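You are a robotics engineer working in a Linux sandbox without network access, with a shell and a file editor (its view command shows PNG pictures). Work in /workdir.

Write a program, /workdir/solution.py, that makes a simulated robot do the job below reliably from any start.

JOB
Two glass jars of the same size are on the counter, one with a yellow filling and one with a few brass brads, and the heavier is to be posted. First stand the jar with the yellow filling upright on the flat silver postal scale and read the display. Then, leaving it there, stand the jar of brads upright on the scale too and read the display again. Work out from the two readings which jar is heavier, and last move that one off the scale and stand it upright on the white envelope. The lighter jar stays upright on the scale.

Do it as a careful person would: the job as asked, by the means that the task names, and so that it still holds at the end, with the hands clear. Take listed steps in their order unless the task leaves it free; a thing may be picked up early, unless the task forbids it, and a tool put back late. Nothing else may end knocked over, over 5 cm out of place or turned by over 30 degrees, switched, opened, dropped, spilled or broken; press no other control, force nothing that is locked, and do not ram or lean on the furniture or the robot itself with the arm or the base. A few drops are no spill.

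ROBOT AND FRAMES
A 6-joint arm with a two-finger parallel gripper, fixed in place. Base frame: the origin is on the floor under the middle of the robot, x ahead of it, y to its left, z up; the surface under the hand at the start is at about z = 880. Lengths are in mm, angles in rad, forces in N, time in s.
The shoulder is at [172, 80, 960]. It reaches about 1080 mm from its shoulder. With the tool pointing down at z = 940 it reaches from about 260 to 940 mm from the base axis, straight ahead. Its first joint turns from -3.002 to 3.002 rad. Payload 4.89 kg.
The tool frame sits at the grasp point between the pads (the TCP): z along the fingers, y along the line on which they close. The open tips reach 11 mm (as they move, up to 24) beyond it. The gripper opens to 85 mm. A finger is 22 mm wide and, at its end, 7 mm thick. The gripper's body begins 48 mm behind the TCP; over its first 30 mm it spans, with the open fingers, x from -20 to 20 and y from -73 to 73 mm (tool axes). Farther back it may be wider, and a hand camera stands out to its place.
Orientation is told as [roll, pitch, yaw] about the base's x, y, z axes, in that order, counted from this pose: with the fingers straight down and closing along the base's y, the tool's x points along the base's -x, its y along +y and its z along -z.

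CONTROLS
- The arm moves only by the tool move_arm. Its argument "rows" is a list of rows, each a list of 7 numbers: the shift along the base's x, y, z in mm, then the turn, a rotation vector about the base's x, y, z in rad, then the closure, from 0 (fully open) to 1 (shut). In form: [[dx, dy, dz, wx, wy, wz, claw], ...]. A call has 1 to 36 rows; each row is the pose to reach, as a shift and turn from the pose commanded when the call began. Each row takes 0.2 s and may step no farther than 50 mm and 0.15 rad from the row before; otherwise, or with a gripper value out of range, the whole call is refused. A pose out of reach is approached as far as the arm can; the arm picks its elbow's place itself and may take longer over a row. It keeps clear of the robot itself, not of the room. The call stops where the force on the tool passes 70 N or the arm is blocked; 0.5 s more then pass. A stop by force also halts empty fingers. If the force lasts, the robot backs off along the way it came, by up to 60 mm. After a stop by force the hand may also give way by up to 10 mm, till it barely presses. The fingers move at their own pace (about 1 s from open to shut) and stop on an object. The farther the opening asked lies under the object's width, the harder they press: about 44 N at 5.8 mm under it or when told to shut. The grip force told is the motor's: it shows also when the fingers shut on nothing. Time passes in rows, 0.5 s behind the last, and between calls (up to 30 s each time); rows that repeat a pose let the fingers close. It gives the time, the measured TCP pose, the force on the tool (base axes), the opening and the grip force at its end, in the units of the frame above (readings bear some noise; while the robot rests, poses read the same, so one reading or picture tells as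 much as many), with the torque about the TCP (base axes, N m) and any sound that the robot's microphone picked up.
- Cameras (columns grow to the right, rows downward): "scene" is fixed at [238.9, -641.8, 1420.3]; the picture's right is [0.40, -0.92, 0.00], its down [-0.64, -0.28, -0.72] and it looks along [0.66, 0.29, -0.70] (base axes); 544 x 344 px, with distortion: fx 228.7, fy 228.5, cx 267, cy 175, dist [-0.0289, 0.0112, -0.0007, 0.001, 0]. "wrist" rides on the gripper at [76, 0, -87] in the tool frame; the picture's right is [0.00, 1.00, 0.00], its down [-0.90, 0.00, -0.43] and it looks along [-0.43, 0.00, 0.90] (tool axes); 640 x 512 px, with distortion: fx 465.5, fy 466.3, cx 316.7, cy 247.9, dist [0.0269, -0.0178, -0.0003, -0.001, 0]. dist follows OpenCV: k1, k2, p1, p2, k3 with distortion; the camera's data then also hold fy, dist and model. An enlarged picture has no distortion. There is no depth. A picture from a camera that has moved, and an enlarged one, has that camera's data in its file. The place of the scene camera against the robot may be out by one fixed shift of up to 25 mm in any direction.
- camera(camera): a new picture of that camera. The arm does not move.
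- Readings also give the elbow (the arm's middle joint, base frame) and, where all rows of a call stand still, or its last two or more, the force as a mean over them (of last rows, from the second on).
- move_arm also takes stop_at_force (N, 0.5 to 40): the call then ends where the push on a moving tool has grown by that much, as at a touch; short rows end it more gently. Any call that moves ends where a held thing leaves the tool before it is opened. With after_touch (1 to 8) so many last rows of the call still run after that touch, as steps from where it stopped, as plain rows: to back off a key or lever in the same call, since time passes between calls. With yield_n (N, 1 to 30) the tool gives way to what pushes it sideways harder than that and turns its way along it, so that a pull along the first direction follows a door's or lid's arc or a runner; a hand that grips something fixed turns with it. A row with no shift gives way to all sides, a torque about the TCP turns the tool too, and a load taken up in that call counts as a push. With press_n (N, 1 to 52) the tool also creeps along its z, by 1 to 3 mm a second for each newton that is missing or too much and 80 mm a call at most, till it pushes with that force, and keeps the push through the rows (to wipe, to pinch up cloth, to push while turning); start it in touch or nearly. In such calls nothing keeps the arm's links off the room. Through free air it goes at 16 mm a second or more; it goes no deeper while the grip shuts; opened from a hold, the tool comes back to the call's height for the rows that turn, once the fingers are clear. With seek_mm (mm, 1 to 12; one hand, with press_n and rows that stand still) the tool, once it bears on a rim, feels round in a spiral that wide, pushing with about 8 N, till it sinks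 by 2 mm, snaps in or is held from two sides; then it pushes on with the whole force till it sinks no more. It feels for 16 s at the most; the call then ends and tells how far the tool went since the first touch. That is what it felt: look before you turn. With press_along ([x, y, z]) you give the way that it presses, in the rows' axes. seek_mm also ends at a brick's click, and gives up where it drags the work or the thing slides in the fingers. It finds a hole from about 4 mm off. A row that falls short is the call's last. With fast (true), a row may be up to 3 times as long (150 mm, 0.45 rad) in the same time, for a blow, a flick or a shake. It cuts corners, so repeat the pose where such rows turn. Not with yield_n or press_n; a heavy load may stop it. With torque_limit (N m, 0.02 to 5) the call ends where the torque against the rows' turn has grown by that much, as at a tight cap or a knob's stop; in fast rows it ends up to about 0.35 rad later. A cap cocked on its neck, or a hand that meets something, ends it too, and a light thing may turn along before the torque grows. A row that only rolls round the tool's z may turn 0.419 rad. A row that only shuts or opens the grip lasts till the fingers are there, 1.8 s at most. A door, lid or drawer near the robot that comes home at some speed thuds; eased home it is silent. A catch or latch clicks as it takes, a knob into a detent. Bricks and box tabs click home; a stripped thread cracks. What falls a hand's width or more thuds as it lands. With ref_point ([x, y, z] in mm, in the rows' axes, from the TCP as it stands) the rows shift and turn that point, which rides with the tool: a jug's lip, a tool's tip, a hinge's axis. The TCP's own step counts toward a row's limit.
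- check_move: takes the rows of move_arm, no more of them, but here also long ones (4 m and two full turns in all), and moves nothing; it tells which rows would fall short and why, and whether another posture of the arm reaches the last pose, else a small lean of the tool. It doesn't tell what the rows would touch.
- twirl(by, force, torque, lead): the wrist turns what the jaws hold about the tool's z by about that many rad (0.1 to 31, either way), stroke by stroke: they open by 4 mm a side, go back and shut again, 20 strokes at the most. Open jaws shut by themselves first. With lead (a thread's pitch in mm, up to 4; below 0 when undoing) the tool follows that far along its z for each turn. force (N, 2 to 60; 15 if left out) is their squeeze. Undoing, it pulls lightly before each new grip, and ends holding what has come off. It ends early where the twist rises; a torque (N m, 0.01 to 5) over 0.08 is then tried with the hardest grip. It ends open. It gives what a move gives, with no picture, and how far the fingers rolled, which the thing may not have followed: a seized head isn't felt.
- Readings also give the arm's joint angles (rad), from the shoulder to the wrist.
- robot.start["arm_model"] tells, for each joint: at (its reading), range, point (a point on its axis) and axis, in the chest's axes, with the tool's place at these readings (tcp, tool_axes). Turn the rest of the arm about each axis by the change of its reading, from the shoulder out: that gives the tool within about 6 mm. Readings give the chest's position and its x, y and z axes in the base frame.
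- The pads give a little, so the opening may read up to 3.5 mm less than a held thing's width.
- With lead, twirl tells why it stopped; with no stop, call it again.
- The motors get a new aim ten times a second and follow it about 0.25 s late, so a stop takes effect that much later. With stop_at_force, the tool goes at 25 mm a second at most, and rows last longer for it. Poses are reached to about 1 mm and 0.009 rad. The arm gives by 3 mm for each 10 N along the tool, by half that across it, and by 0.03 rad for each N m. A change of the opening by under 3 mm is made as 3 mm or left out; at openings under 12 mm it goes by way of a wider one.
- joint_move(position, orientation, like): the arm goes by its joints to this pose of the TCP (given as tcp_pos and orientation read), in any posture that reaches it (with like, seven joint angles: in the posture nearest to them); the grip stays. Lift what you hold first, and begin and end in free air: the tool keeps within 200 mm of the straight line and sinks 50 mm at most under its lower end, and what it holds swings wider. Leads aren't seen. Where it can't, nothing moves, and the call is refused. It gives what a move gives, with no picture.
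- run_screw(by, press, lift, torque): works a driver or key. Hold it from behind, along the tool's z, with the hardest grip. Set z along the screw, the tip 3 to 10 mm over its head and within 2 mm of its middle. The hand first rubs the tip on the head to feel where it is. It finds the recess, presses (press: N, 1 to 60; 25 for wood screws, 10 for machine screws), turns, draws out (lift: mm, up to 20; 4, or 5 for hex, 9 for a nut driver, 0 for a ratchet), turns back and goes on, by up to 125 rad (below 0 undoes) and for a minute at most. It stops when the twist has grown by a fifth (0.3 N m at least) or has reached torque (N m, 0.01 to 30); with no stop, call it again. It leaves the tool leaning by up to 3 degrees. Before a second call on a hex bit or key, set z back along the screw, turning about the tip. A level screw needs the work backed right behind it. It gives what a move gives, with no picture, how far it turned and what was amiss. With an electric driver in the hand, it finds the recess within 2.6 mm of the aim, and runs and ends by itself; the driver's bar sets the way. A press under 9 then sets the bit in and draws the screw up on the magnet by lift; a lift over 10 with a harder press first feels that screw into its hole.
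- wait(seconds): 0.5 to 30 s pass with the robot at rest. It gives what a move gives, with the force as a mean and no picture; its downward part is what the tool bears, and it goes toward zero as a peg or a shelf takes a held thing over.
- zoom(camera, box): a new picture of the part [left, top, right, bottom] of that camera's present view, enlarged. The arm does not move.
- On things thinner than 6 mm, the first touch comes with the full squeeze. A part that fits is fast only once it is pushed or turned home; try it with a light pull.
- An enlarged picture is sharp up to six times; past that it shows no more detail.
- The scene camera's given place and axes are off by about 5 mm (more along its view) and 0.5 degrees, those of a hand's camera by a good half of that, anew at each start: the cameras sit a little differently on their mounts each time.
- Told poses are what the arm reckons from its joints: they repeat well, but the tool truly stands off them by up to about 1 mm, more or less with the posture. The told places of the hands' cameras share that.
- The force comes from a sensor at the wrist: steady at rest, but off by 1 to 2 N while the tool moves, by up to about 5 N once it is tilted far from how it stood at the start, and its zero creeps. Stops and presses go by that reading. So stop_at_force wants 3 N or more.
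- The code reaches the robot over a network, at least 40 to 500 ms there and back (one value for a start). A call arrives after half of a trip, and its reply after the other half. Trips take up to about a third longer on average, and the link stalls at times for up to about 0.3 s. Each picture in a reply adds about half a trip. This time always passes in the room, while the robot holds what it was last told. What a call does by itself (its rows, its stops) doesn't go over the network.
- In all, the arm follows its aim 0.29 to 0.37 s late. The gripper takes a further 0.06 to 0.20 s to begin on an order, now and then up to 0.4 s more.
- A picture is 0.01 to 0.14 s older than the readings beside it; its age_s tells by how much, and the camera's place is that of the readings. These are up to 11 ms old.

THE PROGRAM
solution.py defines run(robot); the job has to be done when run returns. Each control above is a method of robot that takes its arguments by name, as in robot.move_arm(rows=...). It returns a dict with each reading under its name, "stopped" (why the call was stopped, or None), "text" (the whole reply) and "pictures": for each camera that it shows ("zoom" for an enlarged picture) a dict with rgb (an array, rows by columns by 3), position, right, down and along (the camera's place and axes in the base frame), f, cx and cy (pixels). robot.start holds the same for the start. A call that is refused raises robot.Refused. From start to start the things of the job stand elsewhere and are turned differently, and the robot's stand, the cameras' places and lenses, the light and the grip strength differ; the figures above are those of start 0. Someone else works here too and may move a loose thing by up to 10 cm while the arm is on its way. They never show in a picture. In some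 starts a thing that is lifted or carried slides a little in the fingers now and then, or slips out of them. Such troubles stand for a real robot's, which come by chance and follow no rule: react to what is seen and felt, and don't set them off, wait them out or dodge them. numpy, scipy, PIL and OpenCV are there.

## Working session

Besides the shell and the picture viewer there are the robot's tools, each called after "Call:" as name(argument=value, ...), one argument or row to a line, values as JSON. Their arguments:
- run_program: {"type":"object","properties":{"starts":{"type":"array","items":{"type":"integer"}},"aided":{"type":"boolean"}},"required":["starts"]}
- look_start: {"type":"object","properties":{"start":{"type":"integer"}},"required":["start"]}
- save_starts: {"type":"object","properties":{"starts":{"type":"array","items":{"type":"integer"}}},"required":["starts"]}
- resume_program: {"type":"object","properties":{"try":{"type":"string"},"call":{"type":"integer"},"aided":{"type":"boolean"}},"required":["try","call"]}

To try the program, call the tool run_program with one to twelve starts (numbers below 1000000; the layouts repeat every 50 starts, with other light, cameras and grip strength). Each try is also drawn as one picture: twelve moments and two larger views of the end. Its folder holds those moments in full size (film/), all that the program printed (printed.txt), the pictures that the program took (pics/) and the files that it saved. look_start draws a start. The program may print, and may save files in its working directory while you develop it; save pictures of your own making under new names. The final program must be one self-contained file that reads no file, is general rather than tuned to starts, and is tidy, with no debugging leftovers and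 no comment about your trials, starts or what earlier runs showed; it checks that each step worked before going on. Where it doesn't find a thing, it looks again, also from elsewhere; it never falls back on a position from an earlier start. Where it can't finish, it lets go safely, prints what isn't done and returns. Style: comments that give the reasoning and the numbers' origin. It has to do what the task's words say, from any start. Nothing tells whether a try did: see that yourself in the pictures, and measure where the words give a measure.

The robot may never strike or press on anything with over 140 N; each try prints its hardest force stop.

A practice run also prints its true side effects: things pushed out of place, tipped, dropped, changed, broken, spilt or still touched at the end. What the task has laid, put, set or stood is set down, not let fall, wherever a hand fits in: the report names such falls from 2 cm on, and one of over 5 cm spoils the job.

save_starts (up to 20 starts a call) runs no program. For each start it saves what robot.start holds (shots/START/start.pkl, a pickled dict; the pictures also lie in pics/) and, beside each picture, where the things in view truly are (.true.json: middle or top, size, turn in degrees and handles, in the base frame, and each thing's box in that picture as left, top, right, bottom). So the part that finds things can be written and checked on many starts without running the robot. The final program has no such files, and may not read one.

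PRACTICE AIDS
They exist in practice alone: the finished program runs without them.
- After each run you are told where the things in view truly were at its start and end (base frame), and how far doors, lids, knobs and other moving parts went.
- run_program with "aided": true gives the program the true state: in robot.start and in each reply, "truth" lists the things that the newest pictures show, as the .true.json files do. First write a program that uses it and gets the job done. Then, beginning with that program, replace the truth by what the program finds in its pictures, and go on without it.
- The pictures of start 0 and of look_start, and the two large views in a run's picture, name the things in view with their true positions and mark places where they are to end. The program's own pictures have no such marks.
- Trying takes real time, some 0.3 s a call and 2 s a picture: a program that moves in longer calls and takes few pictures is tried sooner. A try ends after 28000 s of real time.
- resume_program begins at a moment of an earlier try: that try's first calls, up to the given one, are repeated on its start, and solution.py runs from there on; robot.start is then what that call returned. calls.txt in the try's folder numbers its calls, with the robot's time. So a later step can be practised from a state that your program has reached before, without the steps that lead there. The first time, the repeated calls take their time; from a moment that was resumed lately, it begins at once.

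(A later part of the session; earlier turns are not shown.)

View /workdir/dev/m_scene_0.png

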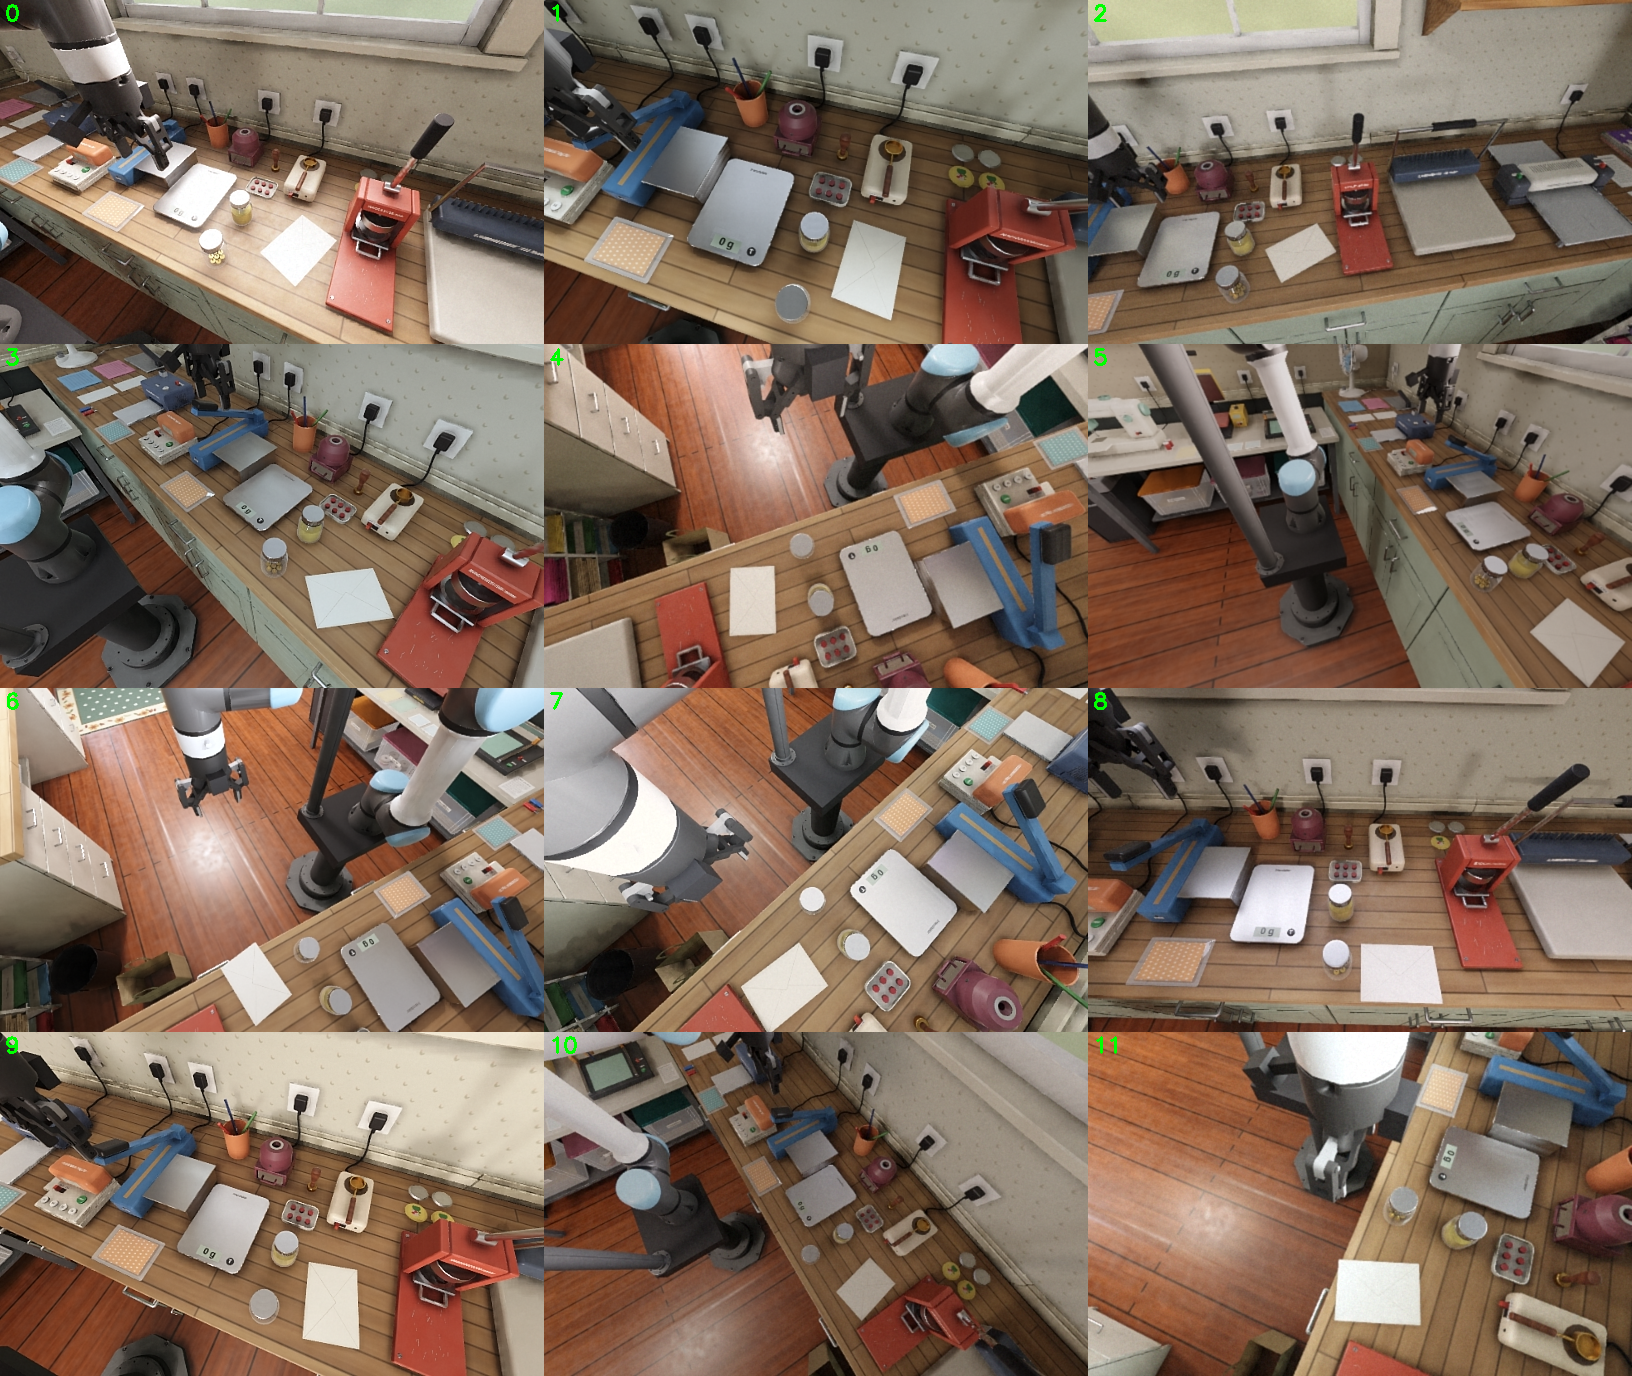

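View /workdir/dev/m_wrist_0.png

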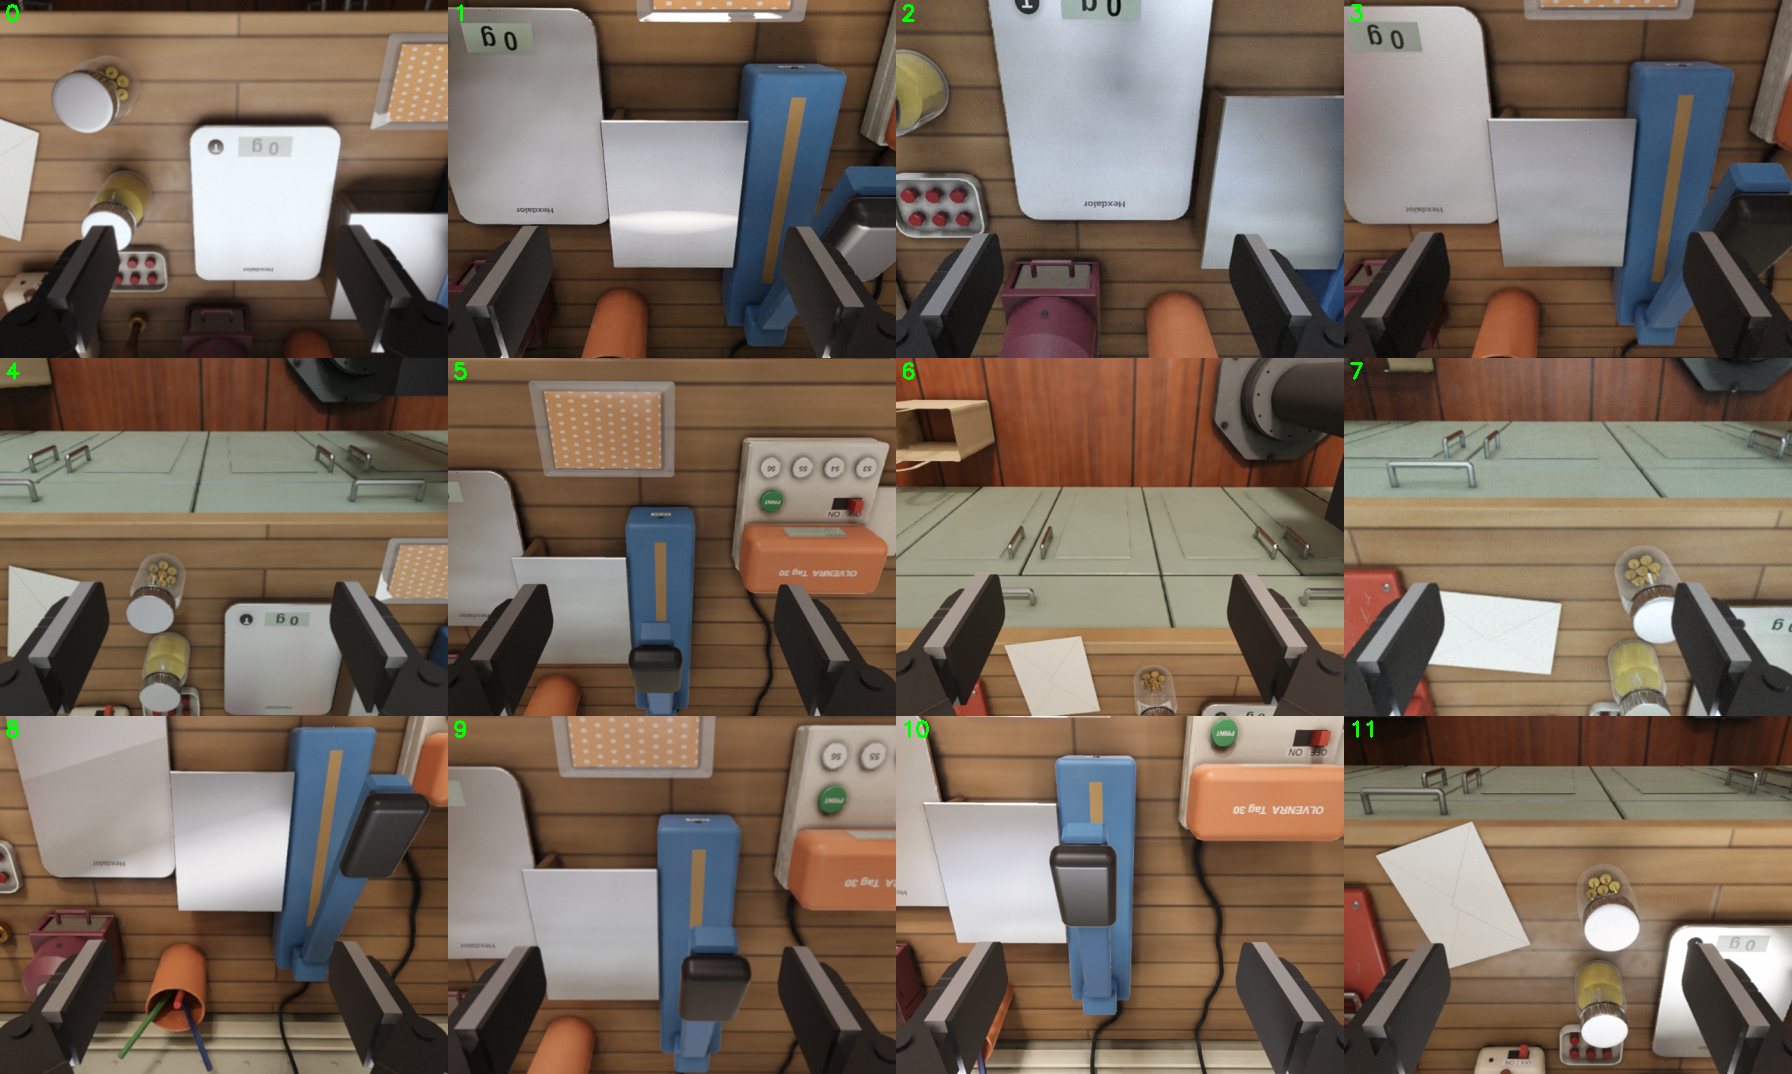

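View /workdir/dev/m_scene_12.png

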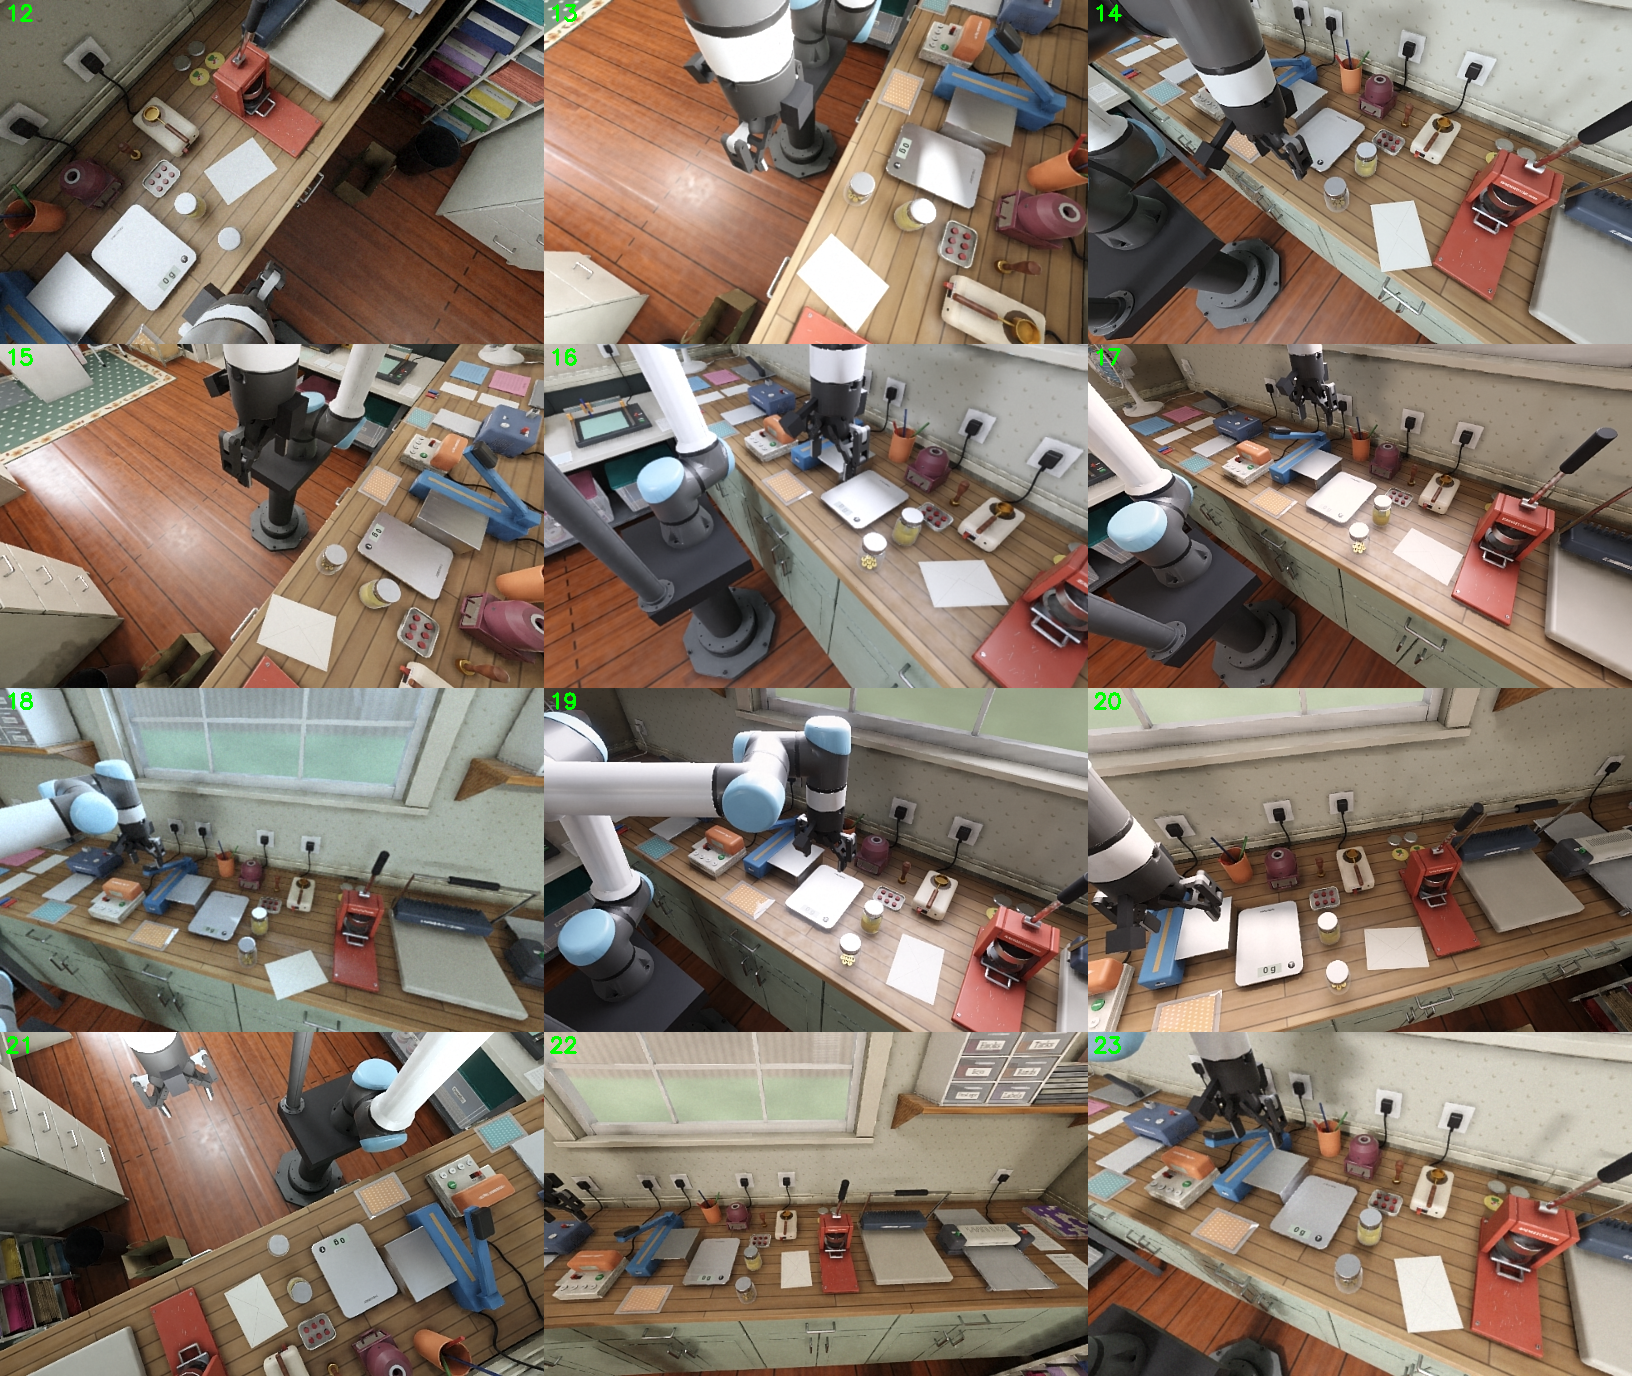

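```bash
cd /workdir; python3 - <<'E'
import pickle,json
for s in range(40,50):
    d=pickle.load(open(f'shots/{s}/start.pkl','rb'))
    T={}
    for c in('scene','wrist'):
        for t in json.load(open(f'shots/{s}/pics/000_{c}.true.json'))['things']: T[t['name']]=t
    o=f"{s} tcp{d['tcp_pos']} "
    for n in ('bell jar','brad jar','postal scale pan','envelope'):
        t=T.get(n)
        o+=f"| {n[:4]} {t.get('centre',t.get('top'))} {t['yaw']} " if t else f'| {n} none'
    print(o)
A={}
for s in range(50):
    d=pickle.load(open(f'shots/{s}/start.pkl','rb'))
    T={}
    for c in('scene','wrist'):
        for t in json.load(open(f'shots/{s}/pics/000_{c}.true.json'))['things']: T[t['name']]=t
    b=T['bell jar']['centre']
    for n,t in T.items():
        c=t.get('centre',t.get('top'))
        A.setdefault(n,set()).add((c[0]-b[0],c[1]-b[1],c[2],str(t.get('size')),str(t.get('foot_top_z'))))
    if s<8: print(d['orientation'],d['joint angles'],{k:d['pictures']['wrist'][k] for k in('f','cx','cy')},d['pictures']['wrist']['rgb'].shape, d['pictures']['scene']['f'])
for n,v in A.items(): print(n,len(v),sorted(v)[:2])
E
```

```text
40 tcp[26.6, -497.2, 1124.7] | bell [500.0, -510.0, 921.0] 90.0 | brad [370.0, -510.0, 921.0] 90.0 | post [538.0, -345.0, 898.0] -90.0 | enve [462.0, -683.0, 881.0] 167.0 
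41 tcp[200.6, -501.1, 1158.7] | bell [550.0, -460.0, 921.0] 90.0 | brad [420.0, -460.0, 921.0] 90.0 | post [588.0, -295.0, 898.0] -90.0 | enve [474.0, -647.0, 881.0] 98.0 
42 tcp[42.6, -454.2, 1097.7] | bell [550.0, -510.0, 921.0] 90.0 | brad [420.0, -510.0, 921.0] 90.0 | post [588.0, -345.0, 898.0] -90.0 | enve [488.0, -681.0, 881.0] -53.0 
43 tcp[413.1, -481.9, 1119.5] | bell [550.0, -460.0, 921.0] 90.0 | brad [420.0, -460.0, 921.0] 90.0 | post [588.0, -295.0, 898.0] -90.0 | enve [448.0, -612.0, 881.0] 165.0 
44 tcp[563.9, -71.0, 1097.8] | bell [500.0, -410.0, 921.0] 90.0 | brad [370.0, -410.0, 921.0] 90.0 | post [538.0, -245.0, 898.0] -90.0 | enve [489.0, -563.0, 881.0] 71.0 
45 tcp[571.2, -179.2, 1104.2] | bell [550.0, -410.0, 921.0] 90.0 | brad [420.0, -410.0, 921.0] 90.0 | post [588.0, -245.0, 898.0] -90.0 | enve [428.0, -555.0, 881.0] 119.0 
46 tcp[174.9, -480.7, 1162.1] | bell [500.0, -460.0, 921.0] 90.0 | brad [370.0, -460.0, 921.0] 90.0 | post [538.0, -295.0, 898.0] -90.0 | enve [503.0, -586.0, 881.0] 90.0 
47 tcp[551.0, -105.7, 1139.4] | bell [600.0, -460.0, 921.0] 90.0 | brad [470.0, -460.0, 921.0] 90.0 | post [638.0, -295.0, 898.0] -90.0 | enve [460.0, -630.0, 881.0] 3.0 
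48 tcp[44.5, -549.1, 1094.6] | bell [550.0, -510.0, 921.0] 90.0 | brad [420.0, -510.0, 921.0] 90.0 | post [588.0, -345.0, 898.0] -90.0 | enve [538.0, -672.0, 881.0] -50.0 
49 tcp[508.9, -330.8, 1138.8] | bell [600.0, -460.0, 921.0] 90.0 | brad [470.0, -460.0, 921.0] 90.0 | post [638.0, -295.0, 898.0] -90.0 | enve [597.0, -620.0, 881.0] 64.0 
[0.0, -0.002, 0.0] [-0.949, -0.091, 0.0, 1.646, 1.557, 1.569, -0.949] {'f': 465.5, 'cx': 316.7, 'cy': 247.9} (512, 640, 3) 228.7
[0.0, 0.0, 0.0] [-0.565, -0.016, 0.0, 1.639, 1.623, 1.569, -0.565] {'f': 465.5, 'cx': 316.7, 'cy': 247.9} (512, 640, 3) 249.0
[0.0, 0.0, 0.003] [-0.665, 0.136, 0.0, 1.56, 1.696, 1.571, -0.668] {'f': 465.5, 'cx': 316.7, 'cy': 247.9} (512, 640, 3) 282.1
[0.002, 0.0, 0.002] [-0.548, -0.017, 0.0, 1.634, 1.616, 1.569, -0.55] {'f': 465.5, 'cx': 316.7, 'cy': 247.9} (512, 640, 3) 245.1
[0.001, 0.002, -0.002] [-1.525, -0.122, 0.0, 1.653, 1.531, 1.573, -1.524] {'f': 465.5, 'cx': 316.7, 'cy': 247.9} (512, 640, 3) 192.3
[0.0, -0.001, 0.002] [-0.389, -0.192, 0.0, 1.693, 1.503, 1.571, -0.391] {'f': 465.5, 'cx': 316.7, 'cy': 247.9} (512, 640, 3) 216.9
[0.0, 0.0, 0.0] [-1.885, 0.141, 0.0, 1.389, 1.532, 1.571, -1.885] {'f': 465.5, 'cx': 316.7, 'cy': 247.9} (512, 640, 3) 233.6
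[0.0, 0.0, 0.0] [-1.463, 0.176, 0.0, 1.487, 1.662, 1.571, -1.463] {'f': 465.5, 'cx': 316.7, 'cy': 247.9} (512, 640, 3) 200.9
bell jar 1 [(0.0, 0.0, 921.0, '[60.0, 60.0, 83.0]', '[880.0, 963.0]')]
postal scale pan 1 [(38.0, 165.0, 898.0, '[146.0, 140.0]', 'None')]
brad jar 1 [(-130.0, 0.0, 921.0, '[60.0, 60.0, 83.0]', '[880.0, 963.0]')]
envelope 50 [(-140.0, -170.0, 881.0, '[114.0, 162.0, 2.0]', '[880.0, 882.0]'), (-140.0, -130.0, 881.0, '[114.0, 162.0, 2.0]', '[880.0, 882.0]')]
lid 2 [(-130.0, 0.0, 959.0, '[51.0, 51.0, 15.0]', '[951.0, 966.0]'), (0.0, 0.0, 959.0, '[51.0, 51.0, 15.0]', '[951.0, 966.0]')]
postal scale tare button 1 [(-66.0, 110.0, 899.0, 'None', 'None')]
brass brad 7 [(-143.0, 3.0, 892.0, '[11.0, 11.0, 16.0]', '[884.0, 900.0]'), (-139.0, -10.0, 892.0, '[11.0, 11.0, 16.0]', '[884.0, 900.0]')]
postal scale 1 [(20.0, 165.0, 889.0, '[170.0, 220.0, 18.0]', '[880.0, 898.0]')]
wax pellet 5 [(106.0, -29.0, 888.0, '[14.0, 14.0, 9.0]', '[884.0, 893.0]'), (106.0, -5.0, 888.0, '[14.0, 14.0, 9.0]', '[884.0, 893.0]')]
card sleeve 1 [(-130.0, 360.0, 883.0, '[100.0, 150.0, 6.0]', '[880.0, 886.0]')]
bag sealer arm 1 [(75.0, 420.0, 1027.0, 'None', 'None')]
bag sealer 2 [(100.0, 356.0, 924.0, '[202.0, 290.0, 88.0]', '[880.0, 968.0]'), (100.0, 357.0, 924.0, '[202.0, 290.0, 88.0]', '[880.0, 968.0]')]
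price labeller print button 1 [(-66.0, 538.0, 923.0, 'None', 'None')]
price labeller six dollar button 1 [(-102.0, 532.0, 923.0, 'None', 'None')]
coloured pencil 4 [(262.0, 258.0, 957.0, '[8.0, 7.0, 165.0]', '[885.0, 1030.0]'), (282.0, 231.0, 958.0, '[8.0, 7.0, 165.0]', '[885.0, 1030.0]')]
price labeller five dollar button 1 [(-102.0, 564.0, 923.0, 'None', 'None')]
price labeller 2 [(-50.0, 612.0, 925.0, '[205.0, 150.0, 90.0]', '[880.0, 970.0]'), (-50.0, 613.0, 925.0, '[205.0, 150.0, 90.0]', '[880.0, 970.0]')]
pencil sharpener 1 [(240.0, 110.0, 934.0, '[95.0, 95.0, 108.0]', '[880.0, 988.0]')]
shavings tray 1 [(228.0, 110.0, 900.0, 'None', 'None')]
wax dish 1 [(120.0, -5.0, 886.0, '[90.0, 70.0, 12.0]', '[880.0, 892.0]')]
price labeller four dollar button 1 [(-102.0, 596.0, 923.0, 'None', 'None')]
price labeller three dollar button 1 [(-102.0, 628.0, 923.0, 'None', 'None')]
price labeller power switch 1 [(-62.0, 627.0, 926.0, 'None', 'None')]
wax warmer power switch 1 [(114.0, -101.0, 902.0, 'None', 'None')]
pen cup 1 [(280.0, 250.0, 928.0, '[76.0, 74.0, 95.0]', '[880.0, 975.0]')]
price labeller cord 1 [(239.0, 569.0, 900.0, 'None', 'None')]
bag sealer plug 1 [(388.0, 410.0, 1030.0, '[36.0, 40.0, 43.0]', '[1010.0, 1050.0]')]
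photo printer print button 1 [(108.0, 830.0, 958.0, 'None', 'None')]
```

```bash
cd /workdir; cat > solution.py <<'E'
import numpy as np, pickle, cv2
from scipy.spatial.transform import Rotation as Rot

def run(robot):
    S={'r':robot.start,'T':{},'claw':0.0,'n':0}
    def note(r,tag):
        S['r']=r
        tr=r.get('truth')
        if S['n']<2: print(type(tr), str(tr)[:300], r.keys(), r['text'])
        S['n']+=1
        if tr is not None:
            L=tr if isinstance(tr,list) else tr.get('things',[])
            for t in L: S['T'][t['name']]=t
        print(tag,'t',r.get('time'),r.get('tcp_pos'),r.get('orientation'),'F',r.get('ft_force'),'gap',r.get('finger_gap'),r.get('finger_force'),r.get('stopped'),list(r.get('pictures',{})))
        return r
    note(robot.start,'start')
    cmd={'p':np.array(robot.start['tcp_pos'],float)}
    def go(p,claw=None,step=40,tag='go',hold=0,**k):
        p=np.array(p,float); cur=np.array(S['r']['tcp_pos'],float)
        if claw is not None: S['claw']=claw
        d=p-cmd['p']; n=max(1,int(np.ceil(np.linalg.norm(d)/step)))
        rows=[[*(d*(i+1)/n),0,0,0,S['claw']] for i in range(n)]
        rows+= [rows[-1]]*hold
        r=robot.move_arm(rows=[[float(x) for x in w] for w in rows],**k)
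        cmd['p']=p if not r['stopped'] else np.array(r['tcp_pos'],float)
        note(r,tag)
        if r['stopped']: print(r['text'])
        return r
    T=S['T']
    b=np.array(T['bell jar']['centre']); c=np.array(T['brad jar']['centre']); pan=np.array(T['postal scale pan']['top']); e=np.array(T['envelope']['centre'])
    go([300,b[1],1130],tag='over')
    note(robot.camera(camera='wrist'),'cam')
    def pick(p,z0):
        go([p[0],p[1],z0+130],tag='above',claw=0)
        note(robot.camera(camera='wrist'),'cam')
        go([p[0],p[1],z0+50],tag='down',stop_at_force=8)
        note(robot.wait(seconds=0.6),'w0')
        go(cmd['p'],claw=1.0,tag='shut',hold=3)
        note(robot.camera(camera='wrist'),'cam')
        go([p[0],p[1],898+50+12],tag='lift')
        print(note(robot.wait(seconds=0.6),'w1')['text'])
    def put(p,z0):
        go([p[0],p[1],cmd['p'][2]],tag='carry',step=25)
        note(robot.camera(camera='wrist'),'cam')
        go([p[0],p[1],z0+50-6],tag='lower',step=3,stop_at_force=4)
        note(robot.wait(seconds=0.6),'w2')
        go(cmd['p'],claw=0.0,tag='open',hold=1)
        go([p[0],p[1],z0+140],tag='up')
    def read():
        go([pan[0]-104,pan[1],1030],tag='readpose')
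        note(robot.camera(camera='wrist'),'cam')
        note(robot.zoom(camera='wrist',box=[160,120,480,376]),'zoom')
    pick(b,880); put(pan+[36,0,0],898); read()
    pick(c,880); go([pan[0]-36,c[1]+60,cmd['p'][2]]) if False else None
    go([c[0],pan[1],cmd['p'][2]],step=25)
    put(pan+[-36,0,0],898); read()
    pick(pan+[-36,0,0],898); put(e,882)
    note(robot.camera(camera='wrist'),'cam')
E
```

```text
(no output)
```

Call:
run_program(
  starts=[0],
  aided=true,
)

```text
start 0: the program crashed; ended at 2 s after 2 calls; force stops 0; side effects: none; picture: runs/004_start0/film.png
truly, at the start (base frame, mm): bell jar middle [550.0, -410.0, 921.0], turned 90.0 degrees; postal scale pan top [588.0, -245.0, 898.0], turned -90.0 degrees; brad jar middle [420.0, -410.0, 921.0], turned 90.0 degrees; envelope middle [527.0, -584.0, 881.0], turned 68.0 degrees; lid middle [420.0, -410.0, 959.0], turned 90.0 degrees; lid middle [550.0, -410.0, 959.0], turned 90.0 degrees; postal scale tare button middle [484.0, -300.0, 899.0], slid to -0.0 (shut 0.0, open 2.0); brass brad middle [415.0, -397.0, 892.0], turned 1.0 degrees; brass brad middle [429.0, -400.0, 892.0], turned -56.0 degrees; brass brad middle [407.0, -408.0, 892.0], turned -77.0 degrees; brass brad middle [420.0, -410.0, 892.0], turned 76.0 degrees; brass brad middle [411.0, -420.0, 892.0], turned 28.0 degrees; postal scale middle [570.0, -245.0, 889.0], turned -90.0 degrees; wax pellet middle [656.0, -391.0, 888.0], turned 55.0 degrees; card sleeve middle [420.0, -50.0, 883.0], turned 180.0 degrees; wax pellet middle [656.0, -415.0, 888.0], turned 108.0 degrees
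truly, at the end (base frame, mm): bell jar middle [550.0, -410.0, 921.0], turned 90.0 degrees; postal scale pan top [588.0, -245.0, 898.0], turned -90.0 degrees; brad jar middle [420.0, -410.0, 921.0], turned 90.0 degrees; envelope middle [527.0, -584.0, 881.0], turned 68.0 degrees; lid middle [420.0, -410.0, 959.0], turned 90.0 degrees; brass brad middle [407.0, -408.0, 892.0], turned -77.0 degrees; brass brad middle [411.0, -420.0, 892.0], turned 28.0 degrees; brass brad middle [415.0, -397.0, 892.0], turned 1.0 degrees; brass brad middle [420.0, -410.0, 892.0], turned 76.0 degrees; brass brad middle [425.0, -423.0, 892.0], turned 47.0 degrees; brass brad middle [429.0, -400.0, 892.0], turned -56.0 degrees; brass brad middle [433.0, -412.0, 892.0], turned 61.0 degrees; lid middle [550.0, -410.0, 959.0], turned 90.0 degrees; postal scale tare button middle [484.0, -300.0, 899.0], slid to -0.0 (shut 0.0, open 2.0); postal scale middle [570.0, -245.0, 889.0], turned -90.0 degrees; wax pellet middle [656.0, -439.0, 888.0], turned 51.0 degrees
truly, parts that move: postal scale tare button slides from 0 (shut) to 2 (open) mm: -0 at the start, -0 to -0 on the way, -0 at the end
, 921.0], 'size': dict_keys(['stopped', 'text', 'time', 'tcp_pos', 'orientation', 'ft_force', 'wrist_torque', 'finger_gap', 'finger_force', 'joint angles', 'elbow', 'chest position', 'chest axes', 'truth', 'pictures', 'arm_model']) time: 0.0
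tcp_pos: [433.4, -291.2, 1147.2]
orientation: [0.0, -0.002, 0.0]
ft_force: [0.0, 0.0, 0.0]
wrist_torque: [0.0, 0.0, 0.0]
finger_gap: 85.1
finger_force: 0.0
joint angles: [-0.949, -0.091, 0.0, 1.646, 1.557, 1.569, -0.949]
elbow: [43.0, 34.9, 1383.0]
chest position: [0.0, 0.0, 960.0]
chest axes: [[1.0, 0.0, 0.0], [0.0, 1.0, 0.0], [0.0, 0.0, 1.0]]
start t 0.0 [433.4, -291.2, 1147.2] [0.0, -0.002, 0.0] F [0.0, 0.0, 0.0] gap 85.1 0.0 None ['scene', 'wrist']
<class 'list'> [{'name': 'bell jar', 'centre': [550.0, -410.0, 921.0], 'size': [60.0, 60.0, 83.0], 'yaw': 90.0, 'tilt': 0, 'foot_top_z': [880.0, 963.0]}, {'name': 'postal scale pan', 'top': [588.0, -245.0, 898.0], 'size': [146.0, 140.0], 'yaw': -90.0}, {'name': 'brad jar', 'centre': [420.0, -410.0, 921.0], 'size': dict_keys(['stopped', 'text', 'time', 'tcp_pos', 'orientation', 'ft_force', 'wrist_torque', 'finger_gap', 'finger_force', 'joint angles', 'elbow', "joints allow a turn about the tool's z of", 'chest position', 'chest axes', 'truth', 'pictures']) time: 1.8
tcp_pos: [299.9, -410.1, 1129.8]
orientation: [0.0, -0.002, 0.0]
ft_force: [0.0, 0.3, -0.6]
wrist_torque: [-0.04, -0.02, -0.01]
finger_gap: 85.1
finger_force: 0.0
joint angles: [-1.328, -0.086, 0.0, 1.686, 1.6, 1.569, -1.328]
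elbow: [57.7, 36.9, 1382.9]
joints allow a turn about the tool's z of: [4.363, -1.571]
chest position: [0.0, 0.0, 960.0]
chest axes: [[1.0, -0.0001, 0.0], [0.0001, 1.0, 0.0], [0.0, 0.0, 1.0]]
over t 1.8 [299.9, -410.1, 1129.8] [0.0, -0.002, 0.0] F [0.0, 0.3, -0.6] gap 85.1 0.0 None []
cam t None None None F None gap None None None ['wrist']
Traceback (most recent call last):
  File "solution.py", line 53, in run
    pick(b,880); put(pan+[36,0,0],898); read()
    ~~~~^^^^^^^
  File "solution.py", line 34, in pick
    go([p[0],p[1],z0+130],tag='above',claw=0)
    ~~^^^^^^^^^^^^^^^^^^^^^^^^^^^^^^^^^^^^^^^
  File "solution.py", line 19, in go
    p=np.array(p,float); cur=np.array(S['r']['tcp_pos'],float)
                                      ~~~~~~^^^^^^^^^^^
KeyError: 'tcp_pos'
```

```bash
cd /workdir; sed -i "s/; cur=np.array(S\['r'\]\['tcp_pos'\],float)//; s/if S\['n'\]<2:/if False:/" solution.py; ls -R runs/004_start0 | head -40
```

```text
runs/004_start0:
calls.txt
film
film.png
pics
printed.txt
solution.py

runs/004_start0/film:
00_0s.png
01_0s.png
02_0s.png
03_0s.png
04_0s.png
05_0s.png
06_2s.png
07_2s.png
08_2s.png
09_2s.png
10_2s.png
11_2s.png

runs/004_start0/pics:
000_scene.json
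000_scene.png
000_wrist.json
000_wrist.png
002_wrist.json
002_wrist.png
```

Call:
run_program(
  starts=[0],
  aided=true,
)

```text
start 0: the program ran to its end; ended at 70 s after 52 calls; force stops 0; side effects: brass brad tipped; brass brad tipped; post scale was pushed out of place; picture: runs/005_start0/film.png
truly, at the start (base frame, mm): bell jar middle [550.0, -410.0, 921.0], turned 90.0 degrees; postal scale pan top [588.0, -245.0, 898.0], turned -90.0 degrees; brad jar middle [420.0, -410.0, 921.0], turned 90.0 degrees; envelope middle [527.0, -584.0, 881.0], turned 68.0 degrees; lid middle [420.0, -410.0, 959.0], turned 90.0 degrees; lid middle [550.0, -410.0, 959.0], turned 90.0 degrees; postal scale tare button middle [484.0, -300.0, 899.0], slid to -0.0 (shut 0.0, open 2.0); brass brad middle [415.0, -397.0, 892.0], turned 1.0 degrees; brass brad middle [429.0, -400.0, 892.0], turned -56.0 degrees; brass brad middle [407.0, -408.0, 892.0], turned -77.0 degrees; brass brad middle [420.0, -410.0, 892.0], turned 76.0 degrees; brass brad middle [411.0, -420.0, 892.0], turned 28.0 degrees; postal scale middle [570.0, -245.0, 889.0], turned -90.0 degrees; wax pellet middle [656.0, -391.0, 888.0], turned 55.0 degrees; card sleeve middle [420.0, -50.0, 883.0], turned 180.0 degrees; wax pellet middle [656.0, -415.0, 888.0], turned 108.0 degrees
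truly, at the end (base frame, mm): brad jar middle [512.0, -581.0, 924.0], turned 76.0 degrees; envelope middle [527.0, -584.0, 881.0], turned 68.0 degrees; lid middle [512.0, -581.0, 961.0], turned 76.0 degrees; brass brad middle [523.0, -568.0, 890.0], turned 53.0 degrees; brass brad middle [513.0, -585.0, 890.0], turned 174.0 degrees; brass brad middle [519.0, -584.0, 894.0], turned 78.0 degrees; brass brad middle [522.0, -597.0, 894.0], turned -2.0 degrees; brass brad middle [514.0, -569.0, 894.0], turned -28.0 degrees; brass brad middle [508.0, -596.0, 894.0], turned -1.0 degrees; badge press ram middle [630.0, -740.0, 967.0], slid to -0.0 (shut 0.0, open 29.0); wax warmer power switch middle [664.0, -511.0, 902.0], slid to 0.0 (shut 0.0, open 14.0); badge die tray middle [627.0, -740.0, 904.0], slid to 0.0 (shut 0.0, open 125.0); badge press lever middle [610.0, -740.0, 1154.0], turned to -0.0 degrees (shut 0.0, open 55.0); wax spoon middle [732.0, -530.0, 937.0], turned -90.0 degrees; wax pellet middle [656.0, -415.0, 888.0], turned 108.0 degrees; wax warmer middle [750.0, -530.0, 905.0], turned -90.0 degrees
truly, parts that move: postal scale tare button slides from 0 (shut) to 2 (open) mm: -0 at the start, -0 to -0 on the way, -0 at the end; wax warmer power switch slides from 0 (shut) to 14 (open) mm: 0 at the start, 0 to 0 on the way, 0 at the end; shavings tray slides from 0 (shut) to 60 (open) mm: 0 at the start, 0 to 0 on the way, 0 at the end; bag sealer arm turns from 0 (shut) to 24 (open) degrees: -0 at the start, -0 to -0 on the way, -0 at the end; badge press ram slides from 0 (shut) to 29 (open) mm: -0 at the start, -0 to -0 on the way, -0 at the end; badge die tray slides from 0 (shut) to 125 (open) mm: 0 at the start, 0 to 0 on the way, 0 at the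 end; badge press lever turns from 0 (shut) to 55 (open) degrees: -0 at the start, -0 to -0 on the way, -0 at the end
None None ['wrist']
zoom t None None None F None gap None None None ['zoom']
above t 49.5 [554.5, -245.0, 1027.8] [-0.007, 0.004, 0.002] F [-0.8, 0.6, -0.1] gap 85.1 0.1 None []
cam t None None None F None gap None None None ['wrist']
down t 53.6 [554.1, -245.1, 947.8] [-0.007, 0.0, 0.002] F [0.4, 0.7, 0.3] gap 85.1 0.0 None []
w0 t 54.9 [554.1, -245.1, 947.7] [-0.007, 0.0, 0.002] F [0.2, 0.6, 0.1] gap 85.1 0.1 None []
shut t 57.0 [554.1, -245.1, 947.9] [-0.007, 0.0, 0.002] F [0.0, 0.7, 0.7] gap 57.6 43.1 None []
cam t None None None F None gap None None None ['wrist']
lift t 58.1 [554.0, -244.8, 959.4] [-0.005, 0.0, 0.002] F [0.4, 0.3, -2.3] gap 57.6 42.8 None []
w1 t 59.3 [554.0, -244.8, 959.6] [-0.007, 0.0, 0.002] F [0.3, 0.3, -2.3] gap 57.9 42.5 None []
time: 59.3
tcp_pos: [554.0, -244.8, 959.6]
orientation: [-0.007, 0.0, 0.002]
ft_force: [0.3, 0.3, -2.3]
mean force: [0.37, 0.26, -2.25]
wrist_torque: [-0.04, 0.0, -0.01]
finger_gap: 57.9
finger_force: 42.5
joint angles: [-0.703, 0.197, 0.0, 1.836, 2.039, 1.576, -0.705]
elbow: [128.0, -49.1, 1377.0]
chest position: [0.0, 0.0, 960.0]
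chest axes: [[1.0, 0.0, 0.0], [0.0, 1.0, 0.0], [0.0, 0.0, 1.0]]
carry t 63.5 [529.5, -584.0, 959.3] [-0.007, -0.002, 0.002] F [0.3, 1.0, -2.0] gap 56.3 43.3 None []
cam t None None None F None gap None None None ['wrist']
lower t 65.3 [529.7, -584.0, 955.0] [-0.005, -0.002, 0.002] F [0.0, 0.7, -1.4] gap 56.3 43.7 stopped in row 4: the force on the tool changed by as much as was asked; the commanded pose now lies on the row's line, as far along as the tool got []
time: 65.3
tcp_pos: [529.7, -584.0, 955.0]
orientation: [-0.005, -0.002, 0.002]
ft_force: [0.0, 0.7, -1.4]
wrist_torque: [-0.1, -0.05, 0.01]
finger_gap: 56.3
finger_force: 43.7
joint angles: [-1.073, 0.649, 0.0, 1.185, 1.841, 1.573, -1.075]
elbow: [189.1, -222.9, 1297.9]
joints allow a turn about the tool's z of: [4.014, -1.92]
chest position: [0.0, 0.0, 960.0]
chest axes: [[1.0, 0.0, 0.0], [0.0, 1.0, 0.0], [0.0, 0.0, 1.0]]
stopped in row 4: the force on the tool changed by as much as was asked; the commanded pose now lies on the row's line, as far along as the tool got
w2 t 66.5 [529.7, -584.0, 954.9] [-0.007, -0.002, 0.002] F [-0.1, 1.0, -0.6] gap 56.3 43.2 None []
open t 68.2 [529.7, -584.0, 954.8] [-0.007, -0.002, 0.002] F [-0.1, 0.7, 0.4] gap 85.1 0.1 None []
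up t 69.3 [526.8, -583.7, 1022.0] [-0.007, -0.002, 0.002] F [-0.5, 0.4, -0.3] gap 85.1 0.0 None []
cam t None None None F None gap None None None ['wrist']
```

```bash
cd /workdir; grep ' t [0-9]' runs/005_start0/printed.txt | cut -c1-170; ls runs/005_start0/pics | grep png | tr '\n' ' '
```

```text
start t 0.0 [433.4, -291.2, 1147.2] [0.0, -0.002, 0.0] F [0.0, 0.0, 0.0] gap 85.1 0.0 None ['scene', 'wrist']
over t 1.6 [299.6, -410.1, 1130.0] [0.002, -0.004, 0.0] F [-0.1, 0.0, -0.8] gap 85.1 0.0 None []
above t 4.8 [549.4, -410.7, 1011.0] [0.0, -0.002, 0.0] F [-0.1, 0.5, -1.4] gap 85.1 0.1 None []
down t 9.7 [549.6, -410.4, 930.6] [0.0, -0.002, 0.0] F [-0.4, 0.7, 0.1] gap 85.1 0.1 None []
w0 t 10.9 [549.6, -410.4, 930.7] [0.0, -0.002, 0.0] F [-0.6, 0.8, 0.2] gap 85.1 0.0 None []
shut t 13.1 [549.7, -410.2, 930.2] [0.0, -0.002, 0.0] F [-0.5, 1.1, 0.3] gap 59.5 43.1 None []
lift t 14.2 [549.7, -410.2, 960.4] [0.0, -0.002, 0.0] F [-0.4, 0.0, -2.8] gap 59.5 42.7 None []
w1 t 15.4 [549.7, -410.2, 960.3] [0.0, -0.002, 0.0] F [-0.5, 0.0, -2.8] gap 59.5 43.3 None []
carry t 17.7 [624.3, -244.3, 960.2] [0.0, -0.002, 0.0] F [-0.7, -0.3, -2.1] gap 59.5 42.7 None []
lower t 19.8 [624.6, -245.0, 948.0] [0.0, -0.002, 0.0] F [0.1, 0.5, -0.5] gap 59.5 42.5 stopped in row 6: the force on the tool changed by as much as was asked; the comma
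w2 t 21.0 [624.5, -244.9, 948.0] [0.0, -0.002, 0.0] F [0.2, 0.4, -0.5] gap 59.5 43.1 None []
open t 22.5 [624.5, -244.9, 948.0] [0.0, -0.002, 0.0] F [0.2, 0.6, -0.3] gap 85.1 0.0 None []
up t 23.8 [623.4, -245.1, 1038.9] [0.0, -0.004, 0.0] F [-0.5, 1.0, -0.9] gap 85.1 0.0 None []
readpose t 25.3 [483.2, -245.4, 1029.5] [0.0, -0.007, 0.0] F [0.8, 0.8, -0.9] gap 85.1 0.1 None []
above t 27.5 [419.5, -410.4, 1010.2] [0.0, -0.001, 0.0] F [0.3, 0.5, -1.0] gap 85.1 0.0 None []
down t 31.6 [419.2, -410.5, 929.8] [0.0, -0.001, 0.0] F [0.1, -0.1, 0.7] gap 85.1 0.1 None []
w0 t 32.8 [419.2, -410.4, 929.9] [0.0, -0.001, 0.0] F [0.1, -0.2, 0.7] gap 85.1 0.1 None []
shut t 34.9 [419.2, -410.4, 930.0] [0.0, -0.001, 0.0] F [0.0, 0.0, 1.0] gap 59.5 42.6 None []
lift t 36.0 [419.0, -409.9, 959.9] [0.0, -0.001, 0.0] F [0.5, 0.4, -2.9] gap 59.5 42.7 None []
w1 t 37.2 [419.2, -410.1, 960.0] [0.0, -0.001, 0.0] F [0.4, 0.4, -2.9] gap 59.5 42.2 None []
go t 38.9 [419.1, -287.6, 960.5] [-0.005, -0.002, 0.0] F [0.5, -0.2, -0.3] gap 49.9 35.5 stopped in row 6: the held thing left the tool; the commanded pose is now the mea
carry t 40.8 [549.7, -245.8, 964.8] [-0.016, 0.019, -0.007] F [-13.4, -2.3, 9.4] gap 49.9 41.8 None []
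lower t 42.1 [549.8, -244.9, 964.7] [-0.012, 0.024, -0.01] F [-7.3, -0.5, 0.6] gap 49.9 40.9 stopped in row 2: the force on the tool changed by as much as was asked; the 
w2 t 43.3 [549.9, -245.3, 964.8] [-0.005, 0.019, -0.005] F [-9.7, -0.8, 1.2] gap 49.9 41.2 None []
open t 45.8 [550.6, -244.9, 965.1] [-0.009, 0.028, -0.007] F [-0.6, 1.1, -0.4] gap 85.1 0.1 None []
up t 46.9 [554.0, -244.8, 1038.0] [-0.007, 0.0, 0.002] F [0.0, 0.4, -0.8] gap 84.8 0.0 None []
readpose t 48.0 [486.0, -244.9, 1029.5] [-0.007, -0.002, 0.002] F [0.3, 0.2, -0.7] gap 85.1 0.1 None []
above t 49.5 [554.5, -245.0, 1027.8] [-0.007, 0.004, 0.002] F [-0.8, 0.6, -0.1] gap 85.1 0.1 None []
down t 53.6 [554.1, -245.1, 947.8] [-0.007, 0.0, 0.002] F [0.4, 0.7, 0.3] gap 85.1 0.0 None []
w0 t 54.9 [554.1, -245.1, 947.7] [-0.007, 0.0, 0.002] F [0.2, 0.6, 0.1] gap 85.1 0.1 None []
shut t 57.0 [554.1, -245.1, 947.9] [-0.007, 0.0, 0.002] F [0.0, 0.7, 0.7] gap 57.6 43.1 None []
lift t 58.1 [554.0, -244.8, 959.4] [-0.005, 0.0, 0.002] F [0.4, 0.3, -2.3] gap 57.6 42.8 None []
w1 t 59.3 [554.0, -244.8, 959.6] [-0.007, 0.0, 0.002] F [0.3, 0.3, -2.3] gap 57.9 42.5 None []
carry t 63.5 [529.5, -584.0, 959.3] [-0.007, -0.002, 0.002] F [0.3, 1.0, -2.0] gap 56.3 43.3 None []
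lower t 65.3 [529.7, -584.0, 955.0] [-0.005, -0.002, 0.002] F [0.0, 0.7, -1.4] gap 56.3 43.7 stopped in row 4: the force on the tool changed by as much as was asked; the 
w2 t 66.5 [529.7, -584.0, 954.9] [-0.007, -0.002, 0.002] F [-0.1, 1.0, -0.6] gap 56.3 43.2 None []
open t 68.2 [529.7, -584.0, 954.8] [-0.007, -0.002, 0.002] F [-0.1, 0.7, 0.4] gap 85.1 0.1 None []
up t 69.3 [526.8, -583.7, 1022.0] [-0.007, -0.002, 0.002] F [-0.5, 0.4, -0.3] gap 85.1 0.0 None []
000_scene.png 000_wrist.png 002_wrist.png 004_wrist.png 009_wrist.png 014_wrist.png 021_wrist.png 022_zoom.png 025_wrist.png 030_wrist.png 036_wrist.png 043_wrist.png 044_zoom.png 046_wrist.png 051_wrist.png 056_wrist.png 062_wrist.png 
```

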